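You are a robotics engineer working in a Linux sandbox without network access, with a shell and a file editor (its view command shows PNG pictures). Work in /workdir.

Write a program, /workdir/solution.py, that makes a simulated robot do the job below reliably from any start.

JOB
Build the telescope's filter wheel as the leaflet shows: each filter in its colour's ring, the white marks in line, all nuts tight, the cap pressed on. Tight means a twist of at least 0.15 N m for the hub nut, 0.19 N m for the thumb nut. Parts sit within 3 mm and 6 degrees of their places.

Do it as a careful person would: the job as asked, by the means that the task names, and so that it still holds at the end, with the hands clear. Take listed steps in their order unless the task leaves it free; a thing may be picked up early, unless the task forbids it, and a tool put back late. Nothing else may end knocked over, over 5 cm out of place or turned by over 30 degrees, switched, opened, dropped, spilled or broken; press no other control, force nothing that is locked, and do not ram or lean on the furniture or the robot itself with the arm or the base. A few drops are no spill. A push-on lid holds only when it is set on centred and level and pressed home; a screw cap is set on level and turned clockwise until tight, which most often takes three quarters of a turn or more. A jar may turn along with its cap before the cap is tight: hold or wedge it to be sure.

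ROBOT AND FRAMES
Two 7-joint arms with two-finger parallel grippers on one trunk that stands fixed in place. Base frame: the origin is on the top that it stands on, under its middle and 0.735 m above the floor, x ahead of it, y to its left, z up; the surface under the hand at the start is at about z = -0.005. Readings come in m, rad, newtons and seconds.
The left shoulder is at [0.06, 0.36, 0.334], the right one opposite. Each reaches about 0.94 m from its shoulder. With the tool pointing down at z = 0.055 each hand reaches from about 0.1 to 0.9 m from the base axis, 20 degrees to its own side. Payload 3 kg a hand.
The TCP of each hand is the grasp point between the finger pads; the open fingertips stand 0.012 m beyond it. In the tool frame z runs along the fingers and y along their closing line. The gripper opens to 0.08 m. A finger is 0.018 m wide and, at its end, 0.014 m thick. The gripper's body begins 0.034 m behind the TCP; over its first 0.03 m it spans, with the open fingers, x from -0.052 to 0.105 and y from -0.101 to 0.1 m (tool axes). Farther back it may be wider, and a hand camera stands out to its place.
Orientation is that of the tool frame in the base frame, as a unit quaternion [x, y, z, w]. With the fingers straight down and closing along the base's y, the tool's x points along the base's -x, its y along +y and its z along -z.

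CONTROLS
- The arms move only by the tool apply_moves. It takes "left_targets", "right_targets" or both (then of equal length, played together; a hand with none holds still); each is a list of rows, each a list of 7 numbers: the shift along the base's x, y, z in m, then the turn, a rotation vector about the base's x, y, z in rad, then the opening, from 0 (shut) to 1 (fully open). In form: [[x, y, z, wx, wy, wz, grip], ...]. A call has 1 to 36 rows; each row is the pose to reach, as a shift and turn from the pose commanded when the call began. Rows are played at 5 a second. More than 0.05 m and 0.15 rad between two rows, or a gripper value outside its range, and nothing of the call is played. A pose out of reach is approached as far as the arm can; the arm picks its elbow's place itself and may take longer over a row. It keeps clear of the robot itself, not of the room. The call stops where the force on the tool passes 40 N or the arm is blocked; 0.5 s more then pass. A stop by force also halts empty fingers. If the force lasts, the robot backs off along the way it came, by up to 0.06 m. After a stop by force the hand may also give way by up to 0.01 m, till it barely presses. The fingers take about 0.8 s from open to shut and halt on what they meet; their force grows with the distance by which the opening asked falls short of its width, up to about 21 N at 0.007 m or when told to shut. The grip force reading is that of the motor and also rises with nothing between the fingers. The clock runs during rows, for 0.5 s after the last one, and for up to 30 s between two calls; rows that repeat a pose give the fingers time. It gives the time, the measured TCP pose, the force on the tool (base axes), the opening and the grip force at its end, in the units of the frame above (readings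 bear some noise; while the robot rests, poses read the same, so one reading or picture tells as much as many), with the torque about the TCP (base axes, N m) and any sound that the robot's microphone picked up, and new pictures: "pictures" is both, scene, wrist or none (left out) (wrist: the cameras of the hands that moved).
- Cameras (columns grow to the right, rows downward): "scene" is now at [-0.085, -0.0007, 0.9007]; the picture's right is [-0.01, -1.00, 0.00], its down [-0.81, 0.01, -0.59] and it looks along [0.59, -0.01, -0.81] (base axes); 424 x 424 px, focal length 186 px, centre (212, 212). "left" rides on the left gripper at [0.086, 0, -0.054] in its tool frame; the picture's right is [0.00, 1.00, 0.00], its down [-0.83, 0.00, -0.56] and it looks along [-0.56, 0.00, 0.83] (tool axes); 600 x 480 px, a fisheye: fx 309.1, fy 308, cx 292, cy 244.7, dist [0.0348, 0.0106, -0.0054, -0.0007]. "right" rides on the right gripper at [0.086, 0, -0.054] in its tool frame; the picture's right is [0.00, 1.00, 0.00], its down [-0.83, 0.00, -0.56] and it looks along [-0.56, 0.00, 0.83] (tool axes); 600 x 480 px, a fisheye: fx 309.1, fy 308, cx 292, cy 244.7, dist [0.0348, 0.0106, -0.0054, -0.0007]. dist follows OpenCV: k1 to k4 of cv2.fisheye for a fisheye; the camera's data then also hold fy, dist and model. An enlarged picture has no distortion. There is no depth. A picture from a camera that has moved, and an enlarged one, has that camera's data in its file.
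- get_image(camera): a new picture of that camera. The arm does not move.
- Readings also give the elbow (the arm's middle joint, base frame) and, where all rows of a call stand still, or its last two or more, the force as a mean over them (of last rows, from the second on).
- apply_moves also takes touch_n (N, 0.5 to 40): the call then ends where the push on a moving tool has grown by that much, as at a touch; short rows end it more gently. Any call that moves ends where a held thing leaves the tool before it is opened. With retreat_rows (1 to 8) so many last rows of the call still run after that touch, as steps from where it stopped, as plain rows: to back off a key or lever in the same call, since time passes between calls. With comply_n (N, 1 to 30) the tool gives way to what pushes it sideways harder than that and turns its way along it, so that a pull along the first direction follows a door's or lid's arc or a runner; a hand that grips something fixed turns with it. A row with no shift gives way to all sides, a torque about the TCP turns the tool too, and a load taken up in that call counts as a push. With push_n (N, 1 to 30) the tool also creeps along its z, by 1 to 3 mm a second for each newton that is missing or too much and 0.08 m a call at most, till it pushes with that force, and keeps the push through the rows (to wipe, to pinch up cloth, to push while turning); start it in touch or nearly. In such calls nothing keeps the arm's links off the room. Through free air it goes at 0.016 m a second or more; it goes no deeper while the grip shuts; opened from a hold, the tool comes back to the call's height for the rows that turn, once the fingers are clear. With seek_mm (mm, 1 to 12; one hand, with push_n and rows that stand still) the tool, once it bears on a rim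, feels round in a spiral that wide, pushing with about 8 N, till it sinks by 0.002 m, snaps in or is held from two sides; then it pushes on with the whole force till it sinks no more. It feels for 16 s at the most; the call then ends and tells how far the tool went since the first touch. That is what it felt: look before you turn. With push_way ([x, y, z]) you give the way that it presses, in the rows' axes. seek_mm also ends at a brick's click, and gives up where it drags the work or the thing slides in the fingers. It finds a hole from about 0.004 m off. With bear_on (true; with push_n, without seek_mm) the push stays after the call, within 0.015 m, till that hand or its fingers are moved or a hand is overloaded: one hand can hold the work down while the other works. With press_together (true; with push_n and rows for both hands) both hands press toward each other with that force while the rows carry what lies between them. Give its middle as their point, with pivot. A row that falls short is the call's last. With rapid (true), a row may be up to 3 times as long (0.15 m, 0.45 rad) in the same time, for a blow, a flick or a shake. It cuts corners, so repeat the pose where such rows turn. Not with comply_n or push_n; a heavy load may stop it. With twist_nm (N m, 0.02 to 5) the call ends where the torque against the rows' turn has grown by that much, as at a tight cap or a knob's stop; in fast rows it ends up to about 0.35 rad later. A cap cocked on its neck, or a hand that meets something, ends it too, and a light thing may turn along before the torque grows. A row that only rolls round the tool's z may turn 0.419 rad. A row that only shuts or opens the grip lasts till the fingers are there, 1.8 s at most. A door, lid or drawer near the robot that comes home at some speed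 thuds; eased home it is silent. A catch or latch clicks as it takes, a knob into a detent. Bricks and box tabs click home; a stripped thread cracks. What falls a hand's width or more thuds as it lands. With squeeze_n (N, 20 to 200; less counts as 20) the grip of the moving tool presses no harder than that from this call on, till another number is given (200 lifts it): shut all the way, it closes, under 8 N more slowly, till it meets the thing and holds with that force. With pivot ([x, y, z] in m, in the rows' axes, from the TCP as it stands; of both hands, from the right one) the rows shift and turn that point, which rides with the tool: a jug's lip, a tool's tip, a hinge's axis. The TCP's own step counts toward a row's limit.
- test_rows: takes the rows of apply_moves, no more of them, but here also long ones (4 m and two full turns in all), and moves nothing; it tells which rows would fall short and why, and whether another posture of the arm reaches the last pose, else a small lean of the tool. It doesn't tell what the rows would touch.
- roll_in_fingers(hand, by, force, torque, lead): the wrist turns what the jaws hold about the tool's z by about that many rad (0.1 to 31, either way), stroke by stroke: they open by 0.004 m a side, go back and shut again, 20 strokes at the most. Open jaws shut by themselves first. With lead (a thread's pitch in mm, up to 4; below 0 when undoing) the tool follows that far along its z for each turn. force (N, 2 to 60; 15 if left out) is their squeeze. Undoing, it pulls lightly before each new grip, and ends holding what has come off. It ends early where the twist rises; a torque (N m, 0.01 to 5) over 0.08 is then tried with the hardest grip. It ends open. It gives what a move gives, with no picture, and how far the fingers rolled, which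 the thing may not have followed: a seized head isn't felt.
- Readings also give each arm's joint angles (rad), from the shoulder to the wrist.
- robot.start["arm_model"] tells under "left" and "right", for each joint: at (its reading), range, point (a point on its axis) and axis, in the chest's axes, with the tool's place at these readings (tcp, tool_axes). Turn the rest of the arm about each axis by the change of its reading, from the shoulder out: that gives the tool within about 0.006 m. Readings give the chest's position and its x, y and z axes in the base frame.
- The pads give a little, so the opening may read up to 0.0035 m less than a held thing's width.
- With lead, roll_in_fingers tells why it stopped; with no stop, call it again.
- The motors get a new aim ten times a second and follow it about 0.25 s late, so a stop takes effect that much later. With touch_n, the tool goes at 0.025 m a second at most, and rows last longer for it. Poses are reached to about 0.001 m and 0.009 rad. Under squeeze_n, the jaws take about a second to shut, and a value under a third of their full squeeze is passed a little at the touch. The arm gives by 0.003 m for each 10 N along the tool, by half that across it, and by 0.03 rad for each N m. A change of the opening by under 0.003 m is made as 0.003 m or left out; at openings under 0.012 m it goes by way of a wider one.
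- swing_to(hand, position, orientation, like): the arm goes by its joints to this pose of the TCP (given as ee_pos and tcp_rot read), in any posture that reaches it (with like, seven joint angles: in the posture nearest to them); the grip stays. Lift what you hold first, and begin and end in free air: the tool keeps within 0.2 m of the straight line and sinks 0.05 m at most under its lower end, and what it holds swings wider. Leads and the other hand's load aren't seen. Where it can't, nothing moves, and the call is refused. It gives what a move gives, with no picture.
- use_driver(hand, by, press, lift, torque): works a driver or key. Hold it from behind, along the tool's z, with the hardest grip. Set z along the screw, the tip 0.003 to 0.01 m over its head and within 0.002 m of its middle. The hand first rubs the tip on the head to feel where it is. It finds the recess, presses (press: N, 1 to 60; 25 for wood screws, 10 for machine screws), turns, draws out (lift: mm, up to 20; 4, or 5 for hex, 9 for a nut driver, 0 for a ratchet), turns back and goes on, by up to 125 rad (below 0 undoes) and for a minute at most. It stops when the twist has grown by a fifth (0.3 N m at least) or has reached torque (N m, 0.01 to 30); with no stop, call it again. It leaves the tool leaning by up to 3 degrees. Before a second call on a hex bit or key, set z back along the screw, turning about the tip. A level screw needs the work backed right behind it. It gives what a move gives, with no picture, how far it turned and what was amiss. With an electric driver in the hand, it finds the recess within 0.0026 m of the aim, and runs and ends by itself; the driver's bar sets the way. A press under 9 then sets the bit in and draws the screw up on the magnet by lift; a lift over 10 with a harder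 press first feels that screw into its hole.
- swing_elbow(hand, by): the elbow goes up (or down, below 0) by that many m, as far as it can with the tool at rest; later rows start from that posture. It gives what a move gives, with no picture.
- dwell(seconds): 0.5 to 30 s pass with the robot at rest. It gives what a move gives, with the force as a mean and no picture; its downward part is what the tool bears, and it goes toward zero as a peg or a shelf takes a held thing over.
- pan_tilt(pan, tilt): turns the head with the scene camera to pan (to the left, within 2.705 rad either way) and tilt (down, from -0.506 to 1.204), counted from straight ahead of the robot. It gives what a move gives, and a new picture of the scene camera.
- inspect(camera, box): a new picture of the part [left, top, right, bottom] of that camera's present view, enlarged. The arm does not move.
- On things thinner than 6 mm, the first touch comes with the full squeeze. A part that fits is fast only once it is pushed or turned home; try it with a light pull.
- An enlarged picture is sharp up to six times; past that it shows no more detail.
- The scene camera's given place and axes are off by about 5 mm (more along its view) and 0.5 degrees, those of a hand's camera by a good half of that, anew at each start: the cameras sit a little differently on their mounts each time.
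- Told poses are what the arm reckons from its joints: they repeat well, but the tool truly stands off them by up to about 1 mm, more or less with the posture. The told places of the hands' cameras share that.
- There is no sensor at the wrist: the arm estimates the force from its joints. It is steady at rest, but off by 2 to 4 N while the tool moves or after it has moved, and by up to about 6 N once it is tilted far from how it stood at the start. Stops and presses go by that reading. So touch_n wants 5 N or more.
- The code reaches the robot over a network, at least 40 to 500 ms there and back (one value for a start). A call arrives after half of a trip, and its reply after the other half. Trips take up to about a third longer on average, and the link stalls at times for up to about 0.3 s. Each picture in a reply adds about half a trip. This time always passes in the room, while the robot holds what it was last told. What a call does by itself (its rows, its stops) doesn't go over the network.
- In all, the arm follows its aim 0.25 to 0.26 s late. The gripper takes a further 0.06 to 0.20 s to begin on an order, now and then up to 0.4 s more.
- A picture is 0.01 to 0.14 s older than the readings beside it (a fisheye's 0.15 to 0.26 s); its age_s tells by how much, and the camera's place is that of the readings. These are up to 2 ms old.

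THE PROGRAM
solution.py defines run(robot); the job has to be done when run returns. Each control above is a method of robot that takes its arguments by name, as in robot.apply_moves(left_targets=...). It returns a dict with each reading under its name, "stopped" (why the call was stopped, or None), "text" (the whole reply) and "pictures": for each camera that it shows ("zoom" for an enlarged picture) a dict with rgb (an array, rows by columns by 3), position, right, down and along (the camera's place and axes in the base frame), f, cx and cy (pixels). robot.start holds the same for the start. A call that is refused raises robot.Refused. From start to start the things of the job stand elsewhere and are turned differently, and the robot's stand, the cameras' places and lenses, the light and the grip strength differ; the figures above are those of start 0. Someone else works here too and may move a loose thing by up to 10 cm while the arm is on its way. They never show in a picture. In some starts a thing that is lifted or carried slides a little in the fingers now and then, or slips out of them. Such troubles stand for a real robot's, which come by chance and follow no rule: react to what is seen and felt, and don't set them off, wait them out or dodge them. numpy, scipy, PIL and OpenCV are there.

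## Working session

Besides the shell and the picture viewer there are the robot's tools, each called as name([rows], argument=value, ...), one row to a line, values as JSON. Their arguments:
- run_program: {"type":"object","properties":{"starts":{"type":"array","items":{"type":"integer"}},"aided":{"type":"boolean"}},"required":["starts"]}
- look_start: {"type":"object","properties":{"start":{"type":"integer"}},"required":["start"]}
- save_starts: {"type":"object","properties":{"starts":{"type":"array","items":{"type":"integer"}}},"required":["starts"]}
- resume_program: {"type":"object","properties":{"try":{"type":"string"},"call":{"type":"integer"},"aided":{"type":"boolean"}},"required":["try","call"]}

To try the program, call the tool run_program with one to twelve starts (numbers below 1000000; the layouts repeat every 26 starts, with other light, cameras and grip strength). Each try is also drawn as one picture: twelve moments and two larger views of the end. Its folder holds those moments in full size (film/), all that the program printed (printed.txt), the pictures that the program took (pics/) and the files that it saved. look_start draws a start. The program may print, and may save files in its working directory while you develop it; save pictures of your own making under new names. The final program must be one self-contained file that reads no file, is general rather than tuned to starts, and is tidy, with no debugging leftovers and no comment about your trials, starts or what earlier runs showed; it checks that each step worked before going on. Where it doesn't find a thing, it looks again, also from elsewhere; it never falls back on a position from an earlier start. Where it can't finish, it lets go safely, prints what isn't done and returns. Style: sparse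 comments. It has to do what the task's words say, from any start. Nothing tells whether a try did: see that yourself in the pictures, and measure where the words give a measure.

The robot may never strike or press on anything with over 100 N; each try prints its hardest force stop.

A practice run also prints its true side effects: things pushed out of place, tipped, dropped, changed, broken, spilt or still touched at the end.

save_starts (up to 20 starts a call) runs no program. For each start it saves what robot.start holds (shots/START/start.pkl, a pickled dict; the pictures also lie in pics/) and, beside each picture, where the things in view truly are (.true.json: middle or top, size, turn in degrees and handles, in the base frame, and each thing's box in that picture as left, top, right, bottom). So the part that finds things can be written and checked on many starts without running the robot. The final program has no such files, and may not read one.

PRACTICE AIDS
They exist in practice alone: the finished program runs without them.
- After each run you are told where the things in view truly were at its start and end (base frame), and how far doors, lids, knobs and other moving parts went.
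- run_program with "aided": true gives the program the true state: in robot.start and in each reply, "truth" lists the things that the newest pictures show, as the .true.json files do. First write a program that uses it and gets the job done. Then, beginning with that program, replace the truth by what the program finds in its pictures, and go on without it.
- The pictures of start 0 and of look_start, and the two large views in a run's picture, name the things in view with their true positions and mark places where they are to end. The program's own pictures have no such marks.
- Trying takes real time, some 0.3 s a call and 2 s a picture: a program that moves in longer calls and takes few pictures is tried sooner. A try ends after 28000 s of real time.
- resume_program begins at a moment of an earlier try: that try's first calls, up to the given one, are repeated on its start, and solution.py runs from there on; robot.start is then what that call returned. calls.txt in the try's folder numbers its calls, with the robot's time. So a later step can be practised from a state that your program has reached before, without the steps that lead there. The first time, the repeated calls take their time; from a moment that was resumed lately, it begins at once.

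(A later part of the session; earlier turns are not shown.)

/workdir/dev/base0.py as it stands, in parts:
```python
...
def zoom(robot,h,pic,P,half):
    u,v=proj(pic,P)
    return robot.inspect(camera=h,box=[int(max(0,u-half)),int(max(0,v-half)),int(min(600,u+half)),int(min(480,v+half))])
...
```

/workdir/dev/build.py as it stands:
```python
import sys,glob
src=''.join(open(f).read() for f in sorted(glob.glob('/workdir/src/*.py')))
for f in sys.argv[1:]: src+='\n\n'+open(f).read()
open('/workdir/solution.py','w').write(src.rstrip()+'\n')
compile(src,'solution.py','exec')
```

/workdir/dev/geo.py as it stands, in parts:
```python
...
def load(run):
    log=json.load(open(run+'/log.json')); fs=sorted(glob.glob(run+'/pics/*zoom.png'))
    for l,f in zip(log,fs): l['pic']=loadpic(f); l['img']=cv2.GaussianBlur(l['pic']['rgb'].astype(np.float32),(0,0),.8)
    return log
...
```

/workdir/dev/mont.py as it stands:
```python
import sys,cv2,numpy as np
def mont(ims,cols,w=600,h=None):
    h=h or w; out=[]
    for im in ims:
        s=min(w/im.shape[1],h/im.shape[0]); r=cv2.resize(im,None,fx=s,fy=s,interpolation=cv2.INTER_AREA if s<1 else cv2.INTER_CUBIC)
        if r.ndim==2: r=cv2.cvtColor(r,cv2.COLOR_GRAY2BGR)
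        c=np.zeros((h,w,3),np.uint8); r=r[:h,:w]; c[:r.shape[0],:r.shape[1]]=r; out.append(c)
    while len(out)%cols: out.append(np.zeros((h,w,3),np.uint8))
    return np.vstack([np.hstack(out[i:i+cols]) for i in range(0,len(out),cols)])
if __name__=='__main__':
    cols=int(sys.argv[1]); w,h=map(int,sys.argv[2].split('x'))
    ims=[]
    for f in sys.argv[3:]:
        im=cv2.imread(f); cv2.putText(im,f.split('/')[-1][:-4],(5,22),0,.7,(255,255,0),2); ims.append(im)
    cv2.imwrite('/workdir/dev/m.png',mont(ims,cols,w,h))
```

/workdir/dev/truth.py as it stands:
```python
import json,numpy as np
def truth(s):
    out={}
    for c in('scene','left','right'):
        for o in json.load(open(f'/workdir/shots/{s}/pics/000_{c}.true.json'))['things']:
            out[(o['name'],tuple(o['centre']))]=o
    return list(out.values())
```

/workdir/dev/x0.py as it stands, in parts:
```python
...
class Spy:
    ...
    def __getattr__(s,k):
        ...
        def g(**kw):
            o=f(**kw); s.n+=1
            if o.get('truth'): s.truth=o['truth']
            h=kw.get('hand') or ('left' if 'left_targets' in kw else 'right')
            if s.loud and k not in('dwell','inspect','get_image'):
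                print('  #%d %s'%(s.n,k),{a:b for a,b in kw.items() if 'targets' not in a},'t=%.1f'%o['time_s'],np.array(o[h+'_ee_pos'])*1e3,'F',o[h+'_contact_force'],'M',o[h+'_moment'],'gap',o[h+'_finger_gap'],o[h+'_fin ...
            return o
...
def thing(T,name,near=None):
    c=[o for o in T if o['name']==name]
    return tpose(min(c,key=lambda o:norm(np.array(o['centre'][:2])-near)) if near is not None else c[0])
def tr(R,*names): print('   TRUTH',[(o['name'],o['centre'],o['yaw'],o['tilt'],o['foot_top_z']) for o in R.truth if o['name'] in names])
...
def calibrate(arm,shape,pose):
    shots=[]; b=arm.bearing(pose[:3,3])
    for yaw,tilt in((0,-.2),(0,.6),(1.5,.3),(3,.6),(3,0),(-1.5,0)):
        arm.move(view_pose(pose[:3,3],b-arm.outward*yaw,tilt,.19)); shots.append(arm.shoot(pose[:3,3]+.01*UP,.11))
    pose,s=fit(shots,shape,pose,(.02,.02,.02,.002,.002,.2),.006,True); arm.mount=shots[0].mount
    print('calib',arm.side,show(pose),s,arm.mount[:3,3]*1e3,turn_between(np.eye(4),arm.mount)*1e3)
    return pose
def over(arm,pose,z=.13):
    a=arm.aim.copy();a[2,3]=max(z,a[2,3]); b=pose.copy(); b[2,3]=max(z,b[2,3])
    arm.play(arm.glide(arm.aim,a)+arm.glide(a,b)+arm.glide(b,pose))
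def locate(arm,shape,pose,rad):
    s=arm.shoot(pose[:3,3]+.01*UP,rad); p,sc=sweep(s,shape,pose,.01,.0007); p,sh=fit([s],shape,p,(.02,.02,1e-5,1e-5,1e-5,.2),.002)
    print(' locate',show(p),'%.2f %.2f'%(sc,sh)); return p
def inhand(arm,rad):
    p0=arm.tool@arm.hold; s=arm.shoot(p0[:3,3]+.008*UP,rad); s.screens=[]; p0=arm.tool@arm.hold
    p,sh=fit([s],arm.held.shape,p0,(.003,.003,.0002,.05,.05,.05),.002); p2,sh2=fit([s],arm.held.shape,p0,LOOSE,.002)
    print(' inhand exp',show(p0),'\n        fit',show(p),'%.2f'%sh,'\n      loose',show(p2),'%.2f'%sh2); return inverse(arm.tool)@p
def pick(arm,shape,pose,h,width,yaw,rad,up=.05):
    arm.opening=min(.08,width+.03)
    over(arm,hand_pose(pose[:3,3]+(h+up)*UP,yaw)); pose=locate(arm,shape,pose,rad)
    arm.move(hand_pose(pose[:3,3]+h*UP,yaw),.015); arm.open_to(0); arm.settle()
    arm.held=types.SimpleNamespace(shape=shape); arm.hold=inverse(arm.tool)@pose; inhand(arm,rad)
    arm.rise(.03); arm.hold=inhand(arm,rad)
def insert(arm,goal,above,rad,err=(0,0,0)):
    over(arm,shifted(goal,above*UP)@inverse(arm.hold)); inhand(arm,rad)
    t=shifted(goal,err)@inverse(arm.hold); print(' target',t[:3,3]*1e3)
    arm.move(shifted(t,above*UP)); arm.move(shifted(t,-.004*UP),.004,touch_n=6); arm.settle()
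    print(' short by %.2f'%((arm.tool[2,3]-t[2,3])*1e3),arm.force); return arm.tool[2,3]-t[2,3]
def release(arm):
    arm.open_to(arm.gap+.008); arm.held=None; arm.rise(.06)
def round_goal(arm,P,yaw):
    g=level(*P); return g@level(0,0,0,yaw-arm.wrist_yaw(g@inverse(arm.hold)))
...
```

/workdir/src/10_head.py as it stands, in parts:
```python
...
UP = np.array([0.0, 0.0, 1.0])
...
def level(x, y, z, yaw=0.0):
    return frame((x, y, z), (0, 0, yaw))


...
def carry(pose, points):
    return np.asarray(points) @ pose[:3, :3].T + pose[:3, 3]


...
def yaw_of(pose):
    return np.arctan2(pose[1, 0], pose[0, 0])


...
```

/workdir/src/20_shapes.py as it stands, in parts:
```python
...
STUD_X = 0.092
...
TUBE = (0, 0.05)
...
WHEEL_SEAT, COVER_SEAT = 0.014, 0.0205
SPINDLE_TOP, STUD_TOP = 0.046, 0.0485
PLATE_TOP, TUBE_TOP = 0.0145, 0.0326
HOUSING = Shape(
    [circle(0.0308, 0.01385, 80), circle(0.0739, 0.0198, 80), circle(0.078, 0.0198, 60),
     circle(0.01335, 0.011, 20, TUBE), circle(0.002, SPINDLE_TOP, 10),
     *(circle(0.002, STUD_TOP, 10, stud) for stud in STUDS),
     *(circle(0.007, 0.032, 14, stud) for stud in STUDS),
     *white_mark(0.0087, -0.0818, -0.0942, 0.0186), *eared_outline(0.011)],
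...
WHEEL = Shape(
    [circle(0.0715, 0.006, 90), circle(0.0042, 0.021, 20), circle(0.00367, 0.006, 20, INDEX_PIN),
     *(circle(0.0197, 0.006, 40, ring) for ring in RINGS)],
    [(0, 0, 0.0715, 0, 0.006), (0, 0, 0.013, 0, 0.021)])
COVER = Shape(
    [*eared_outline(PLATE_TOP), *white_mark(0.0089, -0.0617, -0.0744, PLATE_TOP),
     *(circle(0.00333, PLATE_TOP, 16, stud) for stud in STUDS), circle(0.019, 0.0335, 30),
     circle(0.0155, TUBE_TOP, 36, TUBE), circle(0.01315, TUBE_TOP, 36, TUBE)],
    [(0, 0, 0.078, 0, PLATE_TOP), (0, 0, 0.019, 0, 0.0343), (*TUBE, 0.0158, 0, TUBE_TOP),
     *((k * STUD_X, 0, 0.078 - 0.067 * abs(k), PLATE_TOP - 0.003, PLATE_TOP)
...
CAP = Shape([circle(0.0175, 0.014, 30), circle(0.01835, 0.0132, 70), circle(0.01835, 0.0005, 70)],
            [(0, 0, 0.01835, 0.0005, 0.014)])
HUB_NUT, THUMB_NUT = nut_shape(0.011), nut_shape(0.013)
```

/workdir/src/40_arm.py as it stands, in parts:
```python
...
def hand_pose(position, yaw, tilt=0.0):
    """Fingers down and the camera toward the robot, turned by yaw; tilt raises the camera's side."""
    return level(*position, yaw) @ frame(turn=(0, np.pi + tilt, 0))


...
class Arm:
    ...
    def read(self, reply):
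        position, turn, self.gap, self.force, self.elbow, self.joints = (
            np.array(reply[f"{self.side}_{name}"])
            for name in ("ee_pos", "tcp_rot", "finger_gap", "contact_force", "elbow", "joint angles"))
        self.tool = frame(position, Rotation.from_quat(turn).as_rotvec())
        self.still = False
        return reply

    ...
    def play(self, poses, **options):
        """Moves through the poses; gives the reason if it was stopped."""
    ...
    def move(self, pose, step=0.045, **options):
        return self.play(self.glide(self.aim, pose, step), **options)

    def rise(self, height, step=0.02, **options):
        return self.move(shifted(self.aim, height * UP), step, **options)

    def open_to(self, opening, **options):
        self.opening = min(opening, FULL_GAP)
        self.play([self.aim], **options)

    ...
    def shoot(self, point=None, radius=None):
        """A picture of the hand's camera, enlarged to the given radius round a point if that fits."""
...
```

View /workdir/dev/m.png

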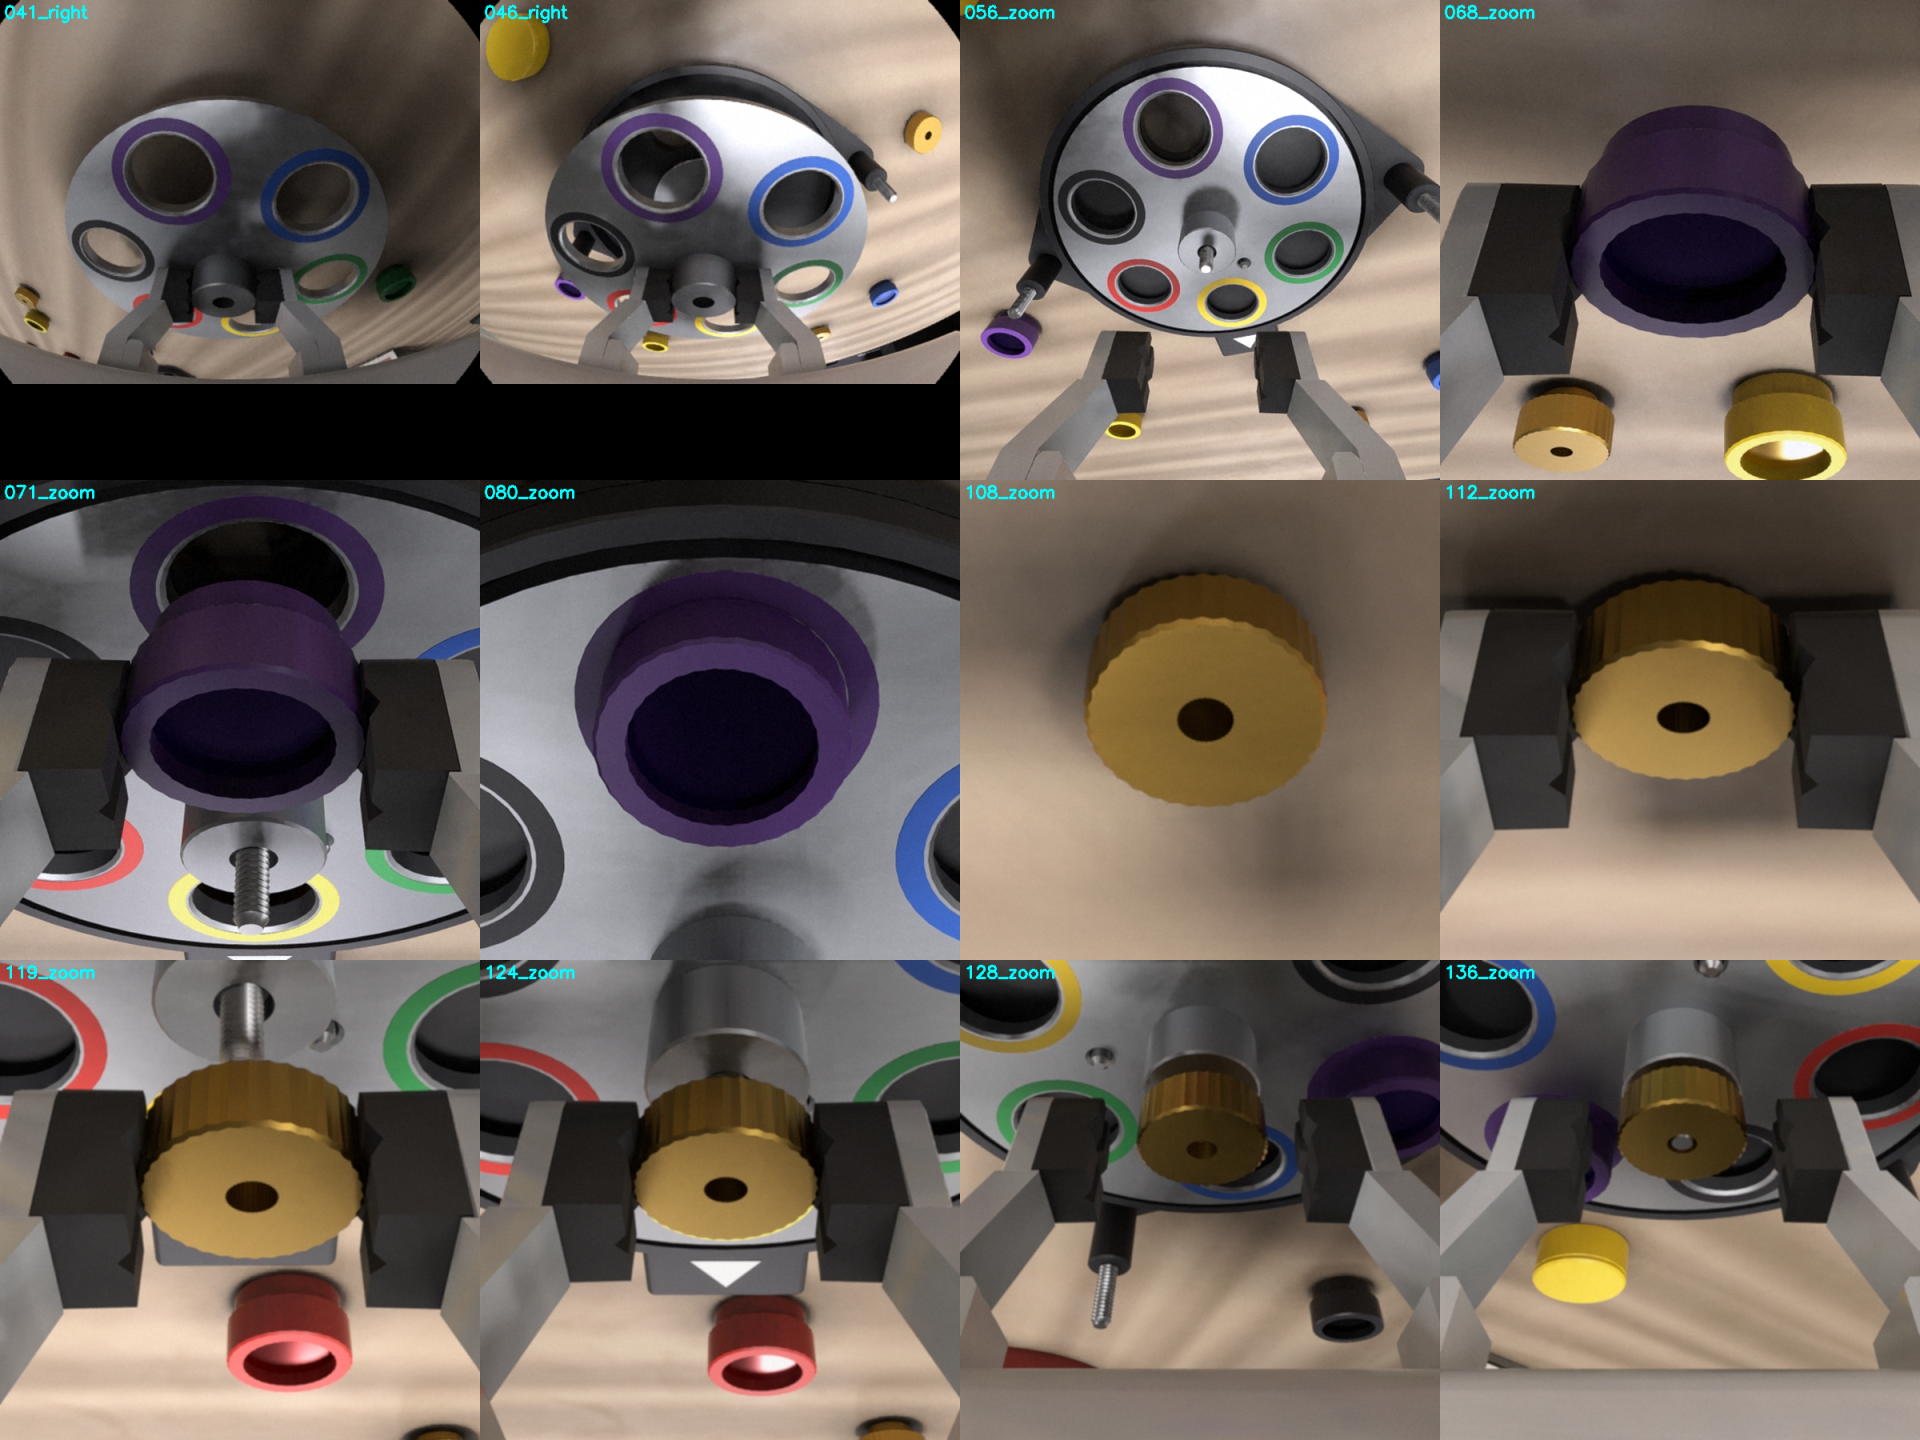

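```bash
cd /workdir && sed -i "s/if not l.startswith(('left_','right_','chest','head','time_s'))/if not l.startswith(('left_','right_','chest','head','time_s','left joints','right joints','stopped'))/" dev/x0.py && cat > dev/x1.py <<'EOF'
def curve(L,R,name,n=8,step=.06):
    L.aim=L.tool; L.opening=float(L.gap)
    room=L.joints[6]
    if room<-2: L.move(L.aim@level(0,0,0,-1.5))
    if room>1: L.move(L.aim@level(0,0,0,.5))
    L.open_to(0,squeeze_n=200)
    for i in range(n):
        L.play([L.aim@level(0,0,0,step)]*3); L.shoot(L.tool[:3,3],.05); tr(R,name,'wheel housing')
    L.open_to(.04)
def run(robot):
    R=Spy(robot); T=R.truth; L,Rt=Arm(R,'left'),Arm(R,'right')
    L.move(hand_pose((.5,.45,.3),0))
    H=calibrate(Rt,HOUSING,thing(T,'wheel housing')); z=H[2,3]
    def at(n,near=None):
        p=thing(T,n,near); p[2,3]=z; return p
    R.loud=True
    over(Rt,hand_pose(at('filter wheel')[:3,3]+.15*UP,0)); Rt.shoot(); W=thing(R.truth,'filter wheel'); W[2,3]=z
    pick(Rt,WHEEL,W,.0195,.026,2.0,.1,.08)
    d=insert(Rt,H@level(0,0,WHEEL_SEAT),.04,.1)
    if d>.003: Rt.play([Rt.aim]*3,push_n=8,seek_mm=3); tr(R,'filter wheel')
    release(Rt); locate(Rt,WHEEL,H@level(0,0,WHEEL_SEAT),.1); tr(R,'filter wheel','wheel housing')
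    over(Rt,hand_pose((.5,-.42,.3),0)); R.loud=False
    H=calibrate(L,WHEEL,H@level(0,0,WHEEL_SEAT))@level(0,0,-WHEEL_SEAT); R.loud=True; z=H[2,3]
    pick(L,HUB_NUT,at('hub nut'),.014,.026,1.5,.025)
    d=insert(L,round_goal(L,carry(H,(SPINDLE_TOP-.008)*UP),0),.016,.025,(.001,0,0)); inhand(L,.03); tr(R,'hub nut','wheel housing')
    for i in range(4):
        o=L.read(R.roll_in_fingers(hand='left',by=31,torque=.25,lead=1.0)); L.shoot(L.tool[:3,3],.04); tr(R,'hub nut','wheel housing'); print(L.joints)
        if o['stopped']: break
    curve(L,R,'hub nut')
    release(L); print(L.joints,L.elbow); L.read(R.swing_elbow(hand='left',by=.3)); print(L.joints,L.elbow)
    H=locate(L,WHEEL,thing(R.truth,'filter wheel'),.1)@level(0,0,-WHEEL_SEAT); H[2,3]=z
    C=at('wheel cover'); pick(L,COVER,C,.028,.038,yaw_of(C)-np.pi/2,.11,.08)
    d=insert(L,H@level(0,0,COVER_SEAT),.035,.1)
    if d>.003: L.play([L.aim]*3,push_n=8,seek_mm=3)
    release(L); L.rise(.03); C=locate(L,COVER,H@level(0,0,COVER_SEAT),.11); tr(R,'wheel cover','wheel housing')
    pick(L,THUMB_NUT,at('thumb nut',(.822,.124)),.016,.026,0,.025)
    d=insert(L,round_goal(L,carry(C,(STUD_X,0,PLATE_TOP+.003)),0),.018,.025); inhand(L,.03); tr(R,'thumb nut','wheel housing')
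    for i in range(4):
        o=L.read(R.roll_in_fingers(hand='left',by=31,torque=.25,lead=1.0)); L.shoot(L.tool[:3,3],.04); tr(R,'thumb nut','wheel housing'); print(L.joints)
        if o['stopped']: break
    curve(L,R,'thumb nut')
    release(L); over(L,hand_pose(C[:3,3]+.12*UP,0))
    C=locate(L,COVER,thing(R.truth,'wheel cover'),.11)
    over(L,hand_pose((.55,0,.13),-3.14))
    pick(L,CAP,at('dust cap'),.014,.037,-3.14,.03)
    d=insert(L,round_goal(L,carry(C,(*TUBE,TUBE_TOP-.012)),-3.14),.02,.03); tr(R,'dust cap','wheel cover')
    for f in(10,20,30):
        L.play([L.aim]*8,push_n=f); inhand(L,.03); tr(R,'dust cap')
    L.rise(.004,.002,touch_n=5); inhand(L,.03); tr(R,'dust cap')
    L.play([L.aim]*8,push_n=30)
    release(L);L.shoot(); tr(R,'dust cap')
EOF
python3 dev/build.py dev/x0.py dev/x1.py
```

```text
(no output)
```

run_program(starts=[32], aided=true)

```text
start 32: the program ran to its end; ended at 608 s after 237 calls; force stops 0; side effects: none; picture: runs/010_start32/film.png
truly, at the start (base frame, m): wheel housing middle [0.597, 0.062, 0.021], turned 90.0 degrees; filter wheel middle [0.623, -0.311, 0.007], turned -136.0 degrees; filter cell middle [0.635, -0.091, 0.005], turned -41.0 degrees; filter cell middle [0.76, 0.197, 0.005], turned 4.0 degrees; filter cell middle [0.481, -0.31, 0.005], turned 52.0 degrees; filter cell middle [0.766, -0.071, 0.005], turned -112.0 degrees; filter cell middle [0.734, 0.073, 0.005], turned -159.0 degrees; filter cell middle [0.464, 0.212, 0.005], turned 115.0 degrees; wheel cover middle [0.596, 0.416, 0.014], turned 135.0 degrees; hub nut middle [0.581, 0.207, 0.002], turned -89.0 degrees; thumb nut middle [0.767, -0.13, 0.003], turned -16.0 degrees; thumb nut middle [0.822, 0.124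, 0.003], turned -5.0 degrees; dust cap middle [0.458, -0.002, 0.004], turned 180.0 degrees; leaflet middle [0.251, 0.041, 0.129], turned 80.0 degrees
truly, at the end (base frame, m): wheel housing middle [0.583, 0.065, 0.021], turned 71.0 degrees; filter cell middle [0.635, -0.091, 0.005], turned -41.0 degrees; filter cell middle [0.76, 0.197, 0.005], turned 4.0 degrees; filter cell middle [0.481, -0.31, 0.005], turned 52.0 degrees; filter cell middle [0.766, -0.071, 0.005], turned -112.0 degrees; filter cell middle [0.734, 0.073, 0.005], turned -159.0 degrees; filter cell middle [0.464, 0.212, 0.005], turned 115.0 degrees; wheel cover middle [0.572, 0.069, 0.034], turned 71.0 degrees; thumb nut middle [0.767, -0.13, 0.003], turned -16.0 degrees; thumb nut middle [0.602, 0.156, 0.039], turned -23.0 degrees; dust cap middle [0.525, 0.085, 0.045], turned 180.0 degrees; leaflet middle [0.251, 0.041, 0.129], turned 80.0 degrees
s {} t=584.1 [523.4  85.7  70.4] F [0.5, 0.0, 1.0] M [-0.34, 0.23, -0.1] gap 0.0363 33.5 None []
  #219 apply_moves {'touch_n': 6} t=586.2 [523.5  85.2  52.1] F [1.0, -1.2, 1.5] M [-0.02, 0.14, 0.03] gap 0.0363 33.1 stopped in row 7 (left hand): the force on the tool changed by as much as was asked; the commanded pose now lies on the row's line, as far along as the tool got []
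 short by 1.35 [ 0.9 -1.2  1.1]
   TRUTH [('wheel cover', [0.572, 0.069, 0.034], 71.0, 0, [0.017, 0.051]), ('dust cap', [0.525, 0.085, 0.047], 180.0, 0, [0.04, 0.054])]
  #221 apply_moves {'push_n': 10} t=589.6 [524.   85.   52.1] F [0.8, -1.6, 9.7] M [0.04, 0.16, -0.02] gap 0.0363 32.9 None []
 inhand exp [524.79 85.11 38.85] yaw -179.77 lean 0.04 
        fit [524.81 85.09 38.89] yaw -179.77 lean 0.03 0.93 
      loose [524.83 85.09 38.92] yaw -179.77 lean 0.04 0.93
   TRUTH [('dust cap', [0.525, 0.085, 0.046], 180.0, 1, [0.039, 0.054])]
  #224 apply_moves {'push_n': 20} t=593.2 [523.9  85.2  50.8] F [-3.0, 3.3, 20.6] M [-0.04, 0.27, 0.03] gap 0.0363 33.1 None ['heard: snap']
 inhand exp [524.72 85.33 37.55] yaw -179.77 lean 0.20 
        fit [524.29 85.41 37.77] yaw -179.77 lean 0.33 0.93 
      loose [524.44 85.41 37.91] yaw -179.77 lean 0.37 0.94
   TRUTH [('dust cap', [0.525, 0.085, 0.045], 180.0, 0, [0.038, 0.052])]
  #227 apply_moves {'push_n': 30} t=596.8 [523.9  85.4  50.1] F [-6.5, 5.0, 30.7] M [0.01, 0.28, 0.05] gap 0.0362 33.6 None []
 inhand exp [524.77 85.53 36.86] yaw -179.77 lean 0.38 
        fit [524.42 85.22 37.38] yaw -179.77 lean 0.56 0.86 
      loose [524.91 85.23 37.78] yaw -179.77 lean 0.49 0.93
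   TRUTH [('dust cap', [0.525, 0.085, 0.045], 180.0, 0, [0.038, 0.052])]
  #230 apply_moves {'touch_n': 5} t=599.2 [523.9  85.4  50.1] F [-3.0, 2.8, 20.2] M [-0.01, 0.2, 0.06] gap 0.0362 33.0 None []
 inhand exp [524.77 85.54 36.86] yaw -179.65 lean 0.38 
        fit [524.41 85.20 37.41] yaw -179.65 lean 0.62 0.86 
      loose [524.98 85.22 37.85] yaw -179.65 lean 0.50 0.93
   TRUTH [('dust cap', [0.525, 0.085, 0.045], 180.0, 0, [0.038, 0.052])]
  #233 apply_moves {'push_n': 30} t=602.8 [523.9  85.3  50.1] F [-5.6, 4.5, 28.0] M [0.0, 0.25, 0.05] gap 0.0362 32.7 None []
  #234 apply_moves {} t=604.8 [523.7  85.7  50.1] F [1.6, -0.8, 0.0] M [-0.11, 0.25, 0.02] gap 0.0442 0.0 None []
  #235 apply_moves {} t=606.3 [523.6  85.4  98.8] F [1.0, -0.6, -0.8] M [-0.16, 0.35, -0.25] gap 0.0442 0.1 None []
   TRUTH [('dust cap', [0.525, 0.085, 0.045], 180.0, 0, [0.038, 0.052])]
```

```bash
cd /workdir && d=$(ls -d runs/*start32 | tail -1); grep -v "apply_moves {} .* F \[-\?[0-2]\.[0-9], -\?[0-2]\.[0-9], -\?[0-2]\.[0-9]\].* 0\.[0-9] None" $d/printed.txt | grep -v loose | sed -e "s/('thumb nut', \[0.767[^)]*)//" -e 's/apply_moves//' -e 's/wheel housing/H/' | cut -c1-230
```

```text
calib right [584.74 62.42 -3.68] yaw 90.29 lean 0.10 0.8443342235787867 [-2.7519  4.0068  5.2081] [ 1.7863 -0.2735  3.8446]
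 locate [622.21 -310.06 -3.68] yaw -135.89 lean 0.00 0.78 1.00
  #28  {} t=43.8 [ 622.2 -310.5   15.7] F [-0.5, -2.3, -0.3] M [0.38, -0.39, 0.08] gap 0.0254 32.9 None []
 inhand exp [622.21 -310.06 -3.68] yaw -135.89 lean 0.00 
        fit [622.07 -310.68 -3.15] yaw -136.16 lean 0.21 0.99 
  #31  {} t=46.3 [ 622.3 -310.6   45.5] F [0.5, -0.3, -2.9] M [-0.09, -0.19, -0.13] gap 0.0253 32.2 None []
 inhand exp [622.61 -310.16 26.32] yaw -135.89 lean 0.00 
        fit [622.75 -310.48 26.52] yaw -136.18 lean 0.29 0.98 
  #34  {} t=52.5 [584.8  62.5  99.7] F [-1.0, -1.8, -2.9] M [0.3, -0.42, 0.22] gap 0.0253 32.7 None []
  #35  {} t=53.3 [585.6  62.1  69.5] F [-0.7, -0.8, -2.5] M [0.3, -0.29, -0.05] gap 0.0253 32.4 None []
 inhand exp [585.34 61.85 50.22] yaw 90.77 lean 0.31 
        fit [585.09 62.18 50.11] yaw 90.84 lean 0.43 0.97 
 target [584.8919  62.6459  29.3958]
  #38  {} t=55.6 [585.5  62.   69.3] F [-0.4, -0.3, -2.7] M [0.24, -0.3, -0.04] gap 0.0253 32.9 None []
  #39  {'touch_n': 6} t=57.8 [585.4  62.2  46.6] F [-0.1, -1.4, -1.7] M [0.3, -0.1, -0.04] gap 0.0253 33.3 stopped in row 8 (right hand): the force on the tool changed by as much as was asked; the commanded pose now lies on the ro
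 short by 17.10 [-0.2 -1.  -1.8]
  #41  {'push_n': 8, 'seek_mm': 3} t=66.1 [584.4  59.2  28.7] F [0.1, -2.7, -0.8] M [0.27, -0.19, -0.11] gap 0.025 32.9 stopped in row 3 (right hand): it sank and bears again, or is held from two sides; the commanded pose is now t
   TRUTH [('filter wheel', [0.585, 0.059, 0.021], 89.0, 0, [0.011, 0.032])]
 locate [584.45 59.21 10.32] yaw 89.04 lean 0.10 0.66 0.98
   TRUTH [('H', [0.596, 0.058, 0.021], 89.0, 0, [-0.003, 0.045]), ('filter wheel', [0.585, 0.059, 0.021], 89.0, 0, [0.011, 0.032])]
calib left [584.54 59.17 9.75] yaw 89.04 lean 0.14 0.9851351351351352 [-1.7381 -1.2788  6.5413] [ 3.3033 -0.0734  2.6071]
 locate [580.48 208.13 -4.25] yaw -89.00 lean 0.00 0.67 0.91
  #69  {} t=108.9 [581.1 207.9   9.6] F [1.7, -0.2, 3.2] M [-0.01, 0.13, -0.07] gap 0.056 0.1 None []
  #70  {} t=110.8 [580.9 208.1   9.6] F [1.7, -0.2, 3.1] M [-0.07, 0.1, -0.1] gap 0.025 33.1 None []
 inhand exp [580.48 208.13 -4.25] yaw -89.00 lean 0.00 
        fit [580.41 208.36 -4.40] yaw -89.00 lean 0.29 0.96 
  #73  {} t=113.2 [580.5 208.2  39. ] F [0.6, -2.5, 0.2] M [0.09, 0.12, -0.22] gap 0.025 33.1 None []
 inhand exp [580.18 208.03 24.95] yaw -89.00 lean 0.00 
        fit [580.56 208.22 24.75] yaw -89.00 lean 0.32 0.95 
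  #76  {} t=118.5 [584.7  58.2  64.2] F [0.7, 0.2, 2.4] M [0.01, 0.13, -0.02] gap 0.025 33.3 None []
 inhand exp [584.33 58.64 49.85] yaw -174.73 lean 0.14 
        fit [584.59 58.73 49.68] yaw -174.73 lean 0.08 0.94 
 target [585.4272  59.122   47.8022]
  #79  {} t=120.7 [585.4  58.9  63. ] F [0.9, -1.7, -0.2] M [0.16, 0.21, -0.06] gap 0.025 33.0 None []
  #80  {'touch_n': 6} t=122.5 [585.1  58.8  50.4] F [1.8, -1.6, 2.1] M [0.22, 0.29, -0.04] gap 0.025 32.5 stopped in row 6 (left hand): the force on the tool changed by as much as was asked; the commanded pose now lies on the row'
 short by 2.60 [ 2.4 -1.4  1.2]
 inhand exp [585.23 58.81 36.35] yaw -175.19 lean 0.08 
        fit [585.51 58.89 36.21] yaw -175.19 lean 0.21 0.90 
   TRUTH [('H', [0.596, 0.058, 0.021], 89.0, 0, [-0.003, 0.045]), ('hub nut', [0.585, 0.058, 0.043], -174.0, 0, [0.038, 0.049])]
  #83 roll_in_fingers {'hand': 'left', 'by': 31, 'torque': 0.25, 'lead': 1.0} t=188.2 [582.4  58.9  47.3] F [0.2, -2.8, 0.0] M [0.15, 0.05, 0.01] gap 0.0398 0.0 None ['fingers rolled: 20.071', 'strokes: 7']
   TRUTH [('H', [0.594, 0.058, 0.021], 88.0, 0, [-0.003, 0.045]), ('hub nut', [0.583, 0.059, 0.04], 124.0, 0, [0.035, 0.046])]
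[-0.244  0.848  0.785  1.936 -0.885  0.749 -3.306]
  #86 roll_in_fingers {'hand': 'left', 'by': 31, 'torque': 0.25, 'lead': 1.0} t=250.8 [580.7  59.   44.8] F [0.2, -1.0, 0.9] M [0.02, 0.17, -0.03] gap 0.0388 0.2 None ['fingers rolled: 15.708', 'strokes: 6']
   TRUTH [('H', [0.592, 0.058, 0.021], 88.0, 0, [-0.003, 0.045]), ('hub nut', [0.581, 0.059, 0.038], -57.0, 0, [0.032, 0.043])]
[-0.248  0.857  0.791  1.934 -0.895  0.761 -3.306]
  #89 roll_in_fingers {'hand': 'left', 'by': 31, 'torque': 0.25, 'lead': 1.0} t=276.4 [580.5  59.4  44.4] F [1.5, 0.0, 1.3] M [-0.09, 0.22, 0.01] gap 0.0388 0.0 the twist at the wrist rose to the torque asked for ['fingers rolled:
   TRUTH [('H', [0.592, 0.058, 0.021], 88.0, 0, [-0.003, 0.045]), ('hub nut', [0.581, 0.059, 0.037], -176.0, 0, [0.032, 0.043])]
[ 0.066  0.689  0.45   1.974 -0.524  0.599 -1.396]
  #92  {'squeeze_n': 200} t=278.9 [580.5  59.4  44.4] F [1.6, -0.1, 1.3] M [-0.08, 0.22, 0.01] gap 0.0246 33.2 None []
  #93  {} t=280.1 [580.8  59.8  44.4] F [2.3, -0.2, 0.6] M [-0.1, 0.26, 0.34] gap 0.0246 33.1 None []
   TRUTH [('H', [0.592, 0.058, 0.021], 88.0, 0, [-0.003, 0.045]), ('hub nut', [0.581, 0.059, 0.037], -176.0, 0, [0.032, 0.043])]
  #96  {} t=282.7 [580.5  59.7  44.3] F [-0.2, -1.8, -0.5] M [0.03, 0.01, 0.23] gap 0.0246 33.1 None []
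   TRUTH [('H', [0.591, 0.058, 0.021], 86.0, 0, [-0.003, 0.045]), ('hub nut', [0.58, 0.059, 0.037], -178.0, 0, [0.032, 0.043])]
  #99  {} t=285.4 [580.6  60.   44.3] F [-1.1, -1.0, -0.1] M [0.02, -0.05, 0.17] gap 0.0247 33.0 None []
   TRUTH [('H', [0.591, 0.058, 0.021], 83.0, 0, [-0.003, 0.045]), ('hub nut', [0.58, 0.059, 0.037], 180.0, 0, [0.032, 0.043])]
  #102  {} t=288.0 [580.6  60.3  44.2] F [0.5, 0.2, 1.6] M [-0.01, 0.1, 0.25] gap 0.0247 32.5 None []
   TRUTH [('H', [0.591, 0.058, 0.021], 81.0, 0, [-0.003, 0.045]), ('hub nut', [0.58, 0.059, 0.037], 177.0, 0, [0.032, 0.043])]
  #105  {} t=290.6 [580.8  59.7  44.1] F [1.7, -1.3, 0.0] M [-0.1, 0.09, 0.19] gap 0.0248 32.9 None []
   TRUTH [('H', [0.591, 0.057, 0.021], 78.0, 0, [-0.003, 0.045]), ('hub nut', [0.58, 0.059, 0.037], 175.0, 0, [0.032, 0.043])]
  #108  {} t=293.2 [580.9  60.2  44. ] F [2.9, 2.6, -0.3] M [-0.27, 0.32, 0.16] gap 0.0249 33.2 None []
   TRUTH [('H', [0.591, 0.057, 0.021], 77.0, 0, [-0.003, 0.045]), ('hub nut', [0.58, 0.059, 0.037], 173.0, 0, [0.032, 0.043])]
  #111  {} t=296.6 [580.7  59.8  44. ] F [2.1, -1.4, -0.7] M [0.02, 0.29, 0.1] gap 0.025 33.1 None []
   TRUTH [('H', [0.591, 0.056, 0.021], 74.0, 0, [-0.003, 0.045]), ('hub nut', [0.58, 0.059, 0.037], 170.0, 0, [0.032, 0.043])]
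  #114  {} t=299.2 [580.4  59.8  44. ] F [2.7, -0.7, -0.3] M [-0.05, 0.45, 0.0] gap 0.025 32.7 None []
   TRUTH [('H', [0.59, 0.056, 0.021], 70.0, 0, [-0.003, 0.045]), ('hub nut', [0.58, 0.059, 0.037], 167.0, 0, [0.032, 0.043])]
[-0.075  0.597  0.616  1.998 -0.534  0.714 -1.869] [0.2959 0.3301 0.5579]
  #120 swing_elbow {'hand': 'left', 'by': 0.3} t=306.4 [580.5  59.9 104. ] F [0.8, -0.2, -0.3] M [-0.16, 0.14, -0.08] gap 0.048 0.0 None ['left hand out of reach, approached as far as the arm can: row 1']
[ 0.305  0.503  0.22   2.019 -0.187  0.644 -2.103] [0.2668 0.2759 0.572 ]
 locate [579.97 60.23 11.00] yaw 70.06 lean 0.00 0.75 0.74
 locate [595.90 416.68 -4.25] yaw 135.14 lean 0.00 0.69 0.98
  #128  {} t=319.3 [595.5 417.3  23.8] F [-0.9, -0.7, 6.3] M [0.6, 0.59, 0.08] gap 0.04 33.1 None []
 inhand exp [595.90 416.68 -4.25] yaw 135.14 lean 0.00 
        fit [595.43 417.05 -3.86] yaw 135.22 lean 0.16 0.93 
  #131  {} t=321.8 [595.2 416.9  53.5] F [0.3, -2.0, -3.9] M [0.13, 0.22, -0.11] gap 0.04 32.8 None []
 inhand exp [595.74 416.45 25.45] yaw 135.14 lean 0.11 
        fit [595.03 416.49 25.58] yaw 135.24 lean 0.25 0.91 
  #134  {} t=326.5 [580.   60.2  78.9] F [0.5, -0.8, -2.3] M [-0.12, 0.16, -0.12] gap 0.04 32.9 None []
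 inhand exp [579.32 60.64 51.07] yaw 69.85 lean 0.20 
        fit [579.76 60.63 50.87] yaw 69.88 lean 0.22 0.87 
 target [580.6205  60.1342  44.1729]
  #137  {} t=328.7 [579.9  60.6  79. ] F [0.0, -0.2, -1.8] M [-0.16, 0.1, -0.11] gap 0.04 32.9 None []
  #138  {'touch_n': 6} t=330.9 [580.5  60.3  58.1] F [0.2, -1.3, -1.8] M [-0.02, 0.13, -0.17] gap 0.04 32.3 stopped in row 8 (left hand): the force on the tool changed by as much as was asked; the commanded pose now lies on the ro
 short by 13.93 [ 0.2 -1.5 -2.8]
  #140  {'push_n': 8, 'seek_mm': 3} t=345.7 [574.8  67.   44.1] F [-4.1, -7.8, 7.9] M [0.72, -0.19, 0.17] gap 0.04 32.9 None ['the left tool went since the first touch: [-0.0056, 0.0069, 0.0]']
 locate [573.87 67.54 16.25] yaw 69.36 lean 0.00 0.58 0.94
   TRUTH [('H', [0.585, 0.062, 0.021], 69.0, 0, [-0.003, 0.045]), ('wheel cover', [0.575, 0.067, 0.034], 69.0, 0, [0.017, 0.051])]
 locate [821.48 124.60 -4.25] yaw -5.00 lean 0.00 0.63 0.80
  #150  {} t=358.0 [821.1 125.   12.5] F [0.5, -1.2, 0.8] M [-0.02, 0.09, 0.05] gap 0.025 33.2 None []
 inhand exp [821.48 124.60 -4.25] yaw -5.00 lean 0.00 
        fit [822.01 124.95 -4.49] yaw -5.00 lean 0.41 0.89 
  #153  {} t=360.6 [821.8 124.9  41.6] F [0.0, -1.6, -1.4] M [0.07, 0.04, -0.14] gap 0.025 33.1 None []
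 inhand exp [821.98 124.50 25.35] yaw -5.00 lean 0.00 
        fit [822.09 124.67 25.13] yaw -5.00 lean 0.66 0.92 
  #156  {} t=364.5 [605.9 153.9  68.6] F [1.0, -1.7, -0.2] M [-0.1, 0.1, 0.1] gap 0.025 33.1 None []
 inhand exp [606.32 153.68 51.83] yaw -5.00 lean 0.33 
        fit [606.73 153.62 51.63] yaw -5.00 lean 0.10 0.92 
 target [605.6941 153.6947  50.7121]
  #159  {} t=366.7 [605.8 153.8  68.7] F [1.0, -1.7, -0.2] M [-0.07, 0.11, 0.11] gap 0.025 32.4 None []
  #160  {'touch_n': 6} t=368.6 [605.6 153.3  53.8] F [1.5, -0.7, 1.8] M [-0.15, 0.12, 0.04] gap 0.0249 33.1 stopped in row 6 (left hand): the force on the tool changed by as much as was asked; the commanded pose now lies on the ro
 short by 3.09 [ 1.4 -0.5  1.5]
 inhand exp [606.12 153.18 36.83] yaw -4.89 lean 0.33 
        fit [607.05 153.64 36.68] yaw -4.88 lean 0.14 0.92 
   TRUTH [('H', [0.585, 0.063, 0.021], 70.0, 0, [-0.003, 0.045]), , ('thumb nut', [0.607, 0.153, 0.045], -6.0, 0, [0.038, 0.051])]
  #163 roll_in_fingers {'hand': 'left', 'by': 31, 'torque': 0.25, 'lead': 1.0} t=433.9 [604.3 153.7  52.5] F [1.5, -0.4, 0.3] M [-0.28, 0.32, -0.1] gap 0.0399 0.1 None ['fingers rolled: 20.071', 'strokes: 7']
   TRUTH [('H', [0.584, 0.064, 0.021], 70.0, 0, [-0.003, 0.045]), , ('thumb nut', [0.605, 0.154, 0.041], -81.0, 0, [0.035, 0.048])]
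[-0.405  0.77   0.761  2.025 -0.871  0.698 -3.451]
  #166 roll_in_fingers {'hand': 'left', 'by': 31, 'torque': 0.25, 'lead': 1.0} t=496.7 [602.1 155.1  52.2] F [0.6, -1.2, 0.9] M [-0.05, 0.2, -0.02] gap 0.0395 0.1 None ['fingers rolled: 15.708', 'strokes: 6']
   TRUTH [('H', [0.584, 0.064, 0.021], 71.0, 0, [-0.003, 0.045]), , ('thumb nut', [0.603, 0.155, 0.039], 94.0, 0, [0.032, 0.045])]
[-0.424  0.771  0.775  2.039 -0.906  0.691 -3.444]
  #169 roll_in_fingers {'hand': 'left', 'by': 31, 'torque': 0.25, 'lead': 1.0} t=531.0 [601.6 155.5  52.1] F [-0.2, -2.0, -0.4] M [0.03, 0.06, -0.06] gap 0.0383 0.1 the twist at the wrist rose to the torque asked for ['fingers rol
   TRUTH [('H', [0.583, 0.065, 0.021], 71.0, 0, [-0.003, 0.045]), , ('thumb nut', [0.602, 0.156, 0.039], -19.0, 0, [0.032, 0.045])]
[ 0.117  0.571  0.23   2.094 -0.295  0.494 -0.565]
  #172  {'squeeze_n': 200} t=533.6 [601.6 155.5  52. ] F [-0.4, -2.0, 0.0] M [0.0, 0.05, -0.18] gap 0.0243 33.3 None []
  #173  {} t=534.9 [601.6 155.5  52. ] F [-0.7, -0.4, 1.0] M [-0.12, 0.03, 0.21] gap 0.0244 33.0 None []
   TRUTH [('H', [0.583, 0.065, 0.021], 71.0, 0, [-0.003, 0.045]), , ('thumb nut', [0.602, 0.156, 0.039], -20.0, 0, [0.032, 0.045])]
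  #176  {} t=537.5 [601.6 155.6  52. ] F [1.4, -1.5, 0.6] M [-0.08, 0.22, 0.32] gap 0.0244 33.2 None []
   TRUTH [('H', [0.583, 0.065, 0.021], 71.0, 0, [-0.003, 0.045]), , ('thumb nut', [0.602, 0.156, 0.039], -22.0, 0, [0.032, 0.045])]
  #179  {} t=540.1 [601.6 155.6  52.1] F [2.1, -0.6, 1.1] M [-0.14, 0.2, 0.26] gap 0.0246 32.7 None []
   TRUTH [('H', [0.583, 0.065, 0.021], 71.0, 0, [-0.003, 0.045]), , ('thumb nut', [0.602, 0.156, 0.039], -22.0, 0, [0.032, 0.045])]
  #182  {} t=542.8 [601.6 155.5  52.1] F [-0.9, -1.9, 0.1] M [0.04, -0.11, 0.0] gap 0.0248 32.5 None []
   TRUTH [('H', [0.583, 0.065, 0.021], 71.0, 0, [-0.003, 0.045]), , ('thumb nut', [0.602, 0.156, 0.039], -23.0, 0, [0.032, 0.045])]
  #185  {} t=545.4 [601.5 155.9  52. ] F [-1.4, -2.2, -0.4] M [-0.03, 0.07, 0.12] gap 0.0248 32.8 None []
   TRUTH [('H', [0.583, 0.065, 0.021], 71.0, 0, [-0.003, 0.045]), , ('thumb nut', [0.602, 0.156, 0.039], -23.0, 0, [0.032, 0.045])]
  #188  {} t=548.0 [601.5 156.2  52. ] F [-0.9, -1.1, 0.8] M [-0.05, 0.07, 0.12] gap 0.0248 32.9 None []
   TRUTH [('H', [0.583, 0.065, 0.021], 71.0, 0, [-0.003, 0.045]), , ('thumb nut', [0.602, 0.156, 0.039], -23.0, 0, [0.032, 0.045])]
  #191  {} t=550.6 [601.5 156.   52. ] F [1.1, -1.9, -0.1] M [-0.03, 0.11, 0.07] gap 0.0247 33.0 None []
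   TRUTH [('H', [0.583, 0.065, 0.021], 71.0, 0, [-0.003, 0.045]), , ('thumb nut', [0.602, 0.156, 0.039], -23.0, 0, [0.032, 0.045])]
  #194  {} t=553.3 [601.7 156.5  51.7] F [-0.5, -0.2, 0.5] M [0.01, 0.21, -0.04] gap 0.0244 32.6 None []
   TRUTH [('H', [0.583, 0.065, 0.021], 71.0, 0, [-0.003, 0.045]), , ('thumb nut', [0.602, 0.156, 0.039], -23.0, 0, [0.032, 0.045])]
 locate [571.68 69.42 17.00] yaw 71.42 lean 0.00 0.60 0.86
 locate [457.19 -1.67 -4.25] yaw -180.00 lean 0.00 0.64 0.91
  #209  {} t=575.6 [456.9  -1.3   9.2] F [-1.6, -1.0, 0.6] M [-0.09, -0.04, 0.01] gap 0.0363 33.4 None []
 inhand exp [457.19 -1.67 -4.25] yaw -180.00 lean 0.00 
        fit [457.30 -1.15 -3.96] yaw -180.00 lean 0.55 0.93 
  #212  {} t=578.1 [456.4  -1.3  39.7] F [0.2, -0.3, -1.4] M [-0.14, 0.14, -0.26] gap 0.0363 33.2 None []
 inhand exp [456.69 -1.77 26.05] yaw -180.00 lean 0.00 
        fit [457.18 -1.27 26.24] yaw -180.00 lean 0.48 0.95 
  #215  {} t=581.7 [523.2  85.4  70.6] F [-0.1, -0.8, 1.1] M [-0.2, 0.2, -0.13] gap 0.0363 33.4 None []
 inhand exp [524.06 85.83 57.15] yaw -179.77 lean 0.20 
        fit [523.92 85.76 57.53] yaw -179.77 lean 0.09 0.85 
 target [523.4939  85.2551  50.8482]
  #218  {} t=584.1 [523.4  85.7  70.4] F [0.5, 0.0, 1.0] M [-0.34, 0.23, -0.1] gap 0.0363 33.5 None []
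  #219  {'touch_n': 6} t=586.2 [523.5  85.2  52.1] F [1.0, -1.2, 1.5] M [-0.02, 0.14, 0.03] gap 0.0363 33.1 stopped in row 7 (left hand): the force on the tool changed by as much as was asked; the commanded pose now lies on the ro
 short by 1.35 [ 0.9 -1.2  1.1]
   TRUTH [('wheel cover', [0.572, 0.069, 0.034], 71.0, 0, [0.017, 0.051]), ('dust cap', [0.525, 0.085, 0.047], 180.0, 0, [0.04, 0.054])]
  #221  {'push_n': 10} t=589.6 [524.   85.   52.1] F [0.8, -1.6, 9.7] M [0.04, 0.16, -0.02] gap 0.0363 32.9 None []
 inhand exp [524.79 85.11 38.85] yaw -179.77 lean 0.04 
        fit [524.81 85.09 38.89] yaw -179.77 lean 0.03 0.93 
   TRUTH [('dust cap', [0.525, 0.085, 0.046], 180.0, 1, [0.039, 0.054])]
  #224  {'push_n': 20} t=593.2 [523.9  85.2  50.8] F [-3.0, 3.3, 20.6] M [-0.04, 0.27, 0.03] gap 0.0363 33.1 None ['heard: snap']
 inhand exp [524.72 85.33 37.55] yaw -179.77 lean 0.20 
        fit [524.29 85.41 37.77] yaw -179.77 lean 0.33 0.93 
   TRUTH [('dust cap', [0.525, 0.085, 0.045], 180.0, 0, [0.038, 0.052])]
  #227  {'push_n': 30} t=596.8 [523.9  85.4  50.1] F [-6.5, 5.0, 30.7] M [0.01, 0.28, 0.05] gap 0.0362 33.6 None []
 inhand exp [524.77 85.53 36.86] yaw -179.77 lean 0.38 
        fit [524.42 85.22 37.38] yaw -179.77 lean 0.56 0.86 
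   TRUTH [('dust cap', [0.525, 0.085, 0.045], 180.0, 0, [0.038, 0.052])]
  #230  {'touch_n': 5} t=599.2 [523.9  85.4  50.1] F [-3.0, 2.8, 20.2] M [-0.01, 0.2, 0.06] gap 0.0362 33.0 None []
 inhand exp [524.77 85.54 36.86] yaw -179.65 lean 0.38 
        fit [524.41 85.20 37.41] yaw -179.65 lean 0.62 0.86 
   TRUTH [('dust cap', [0.525, 0.085, 0.045], 180.0, 0, [0.038, 0.052])]
  #233  {'push_n': 30} t=602.8 [523.9  85.3  50.1] F [-5.6, 4.5, 28.0] M [0.0, 0.25, 0.05] gap 0.0362 32.7 None []
   TRUTH [('dust cap', [0.525, 0.085, 0.045], 180.0, 0, [0.038, 0.052])]
```

```bash
cd /workdir && cat > dev/t2.py <<'EOF'
from lib import *
run='runs/007_start6'; L=json.load(open(run+'/log.json')); fs=sorted(glob.glob(run+'/pics/*zoom.png'))
ims=[]
for n in('hub','thumb'):
    ims+=[cv2.imread(f) for l,f in zip(L,fs) if l['label']==n][:4]
print(len(ims))
import os
fs=sorted(glob.glob('runs/010_start32/pics/*zoom.png')); print([os.path.basename(f)[:3] for f in fs])
cv2.imwrite('dev/m.png',mont(ims,len(ims)//2,480))
EOF
python3 dev/t2.py
```

```text
8
['004', '008', '012', '015', '019', '024', '032', '055', '060', '064', '068', '071', '075', '080', '084', '089', '092', '096', '100', '104', '108', '112', '116', '119', '122', '125', '129', '132', '135', '138', '145', '149', '170', '173', '177', '180', '184', '188', '192', '196', '200', '204', '207', '210', '213', '216', '219', '222', '225', '232', '237', '241', '244', '247', '253', '257', '260', '263']
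```

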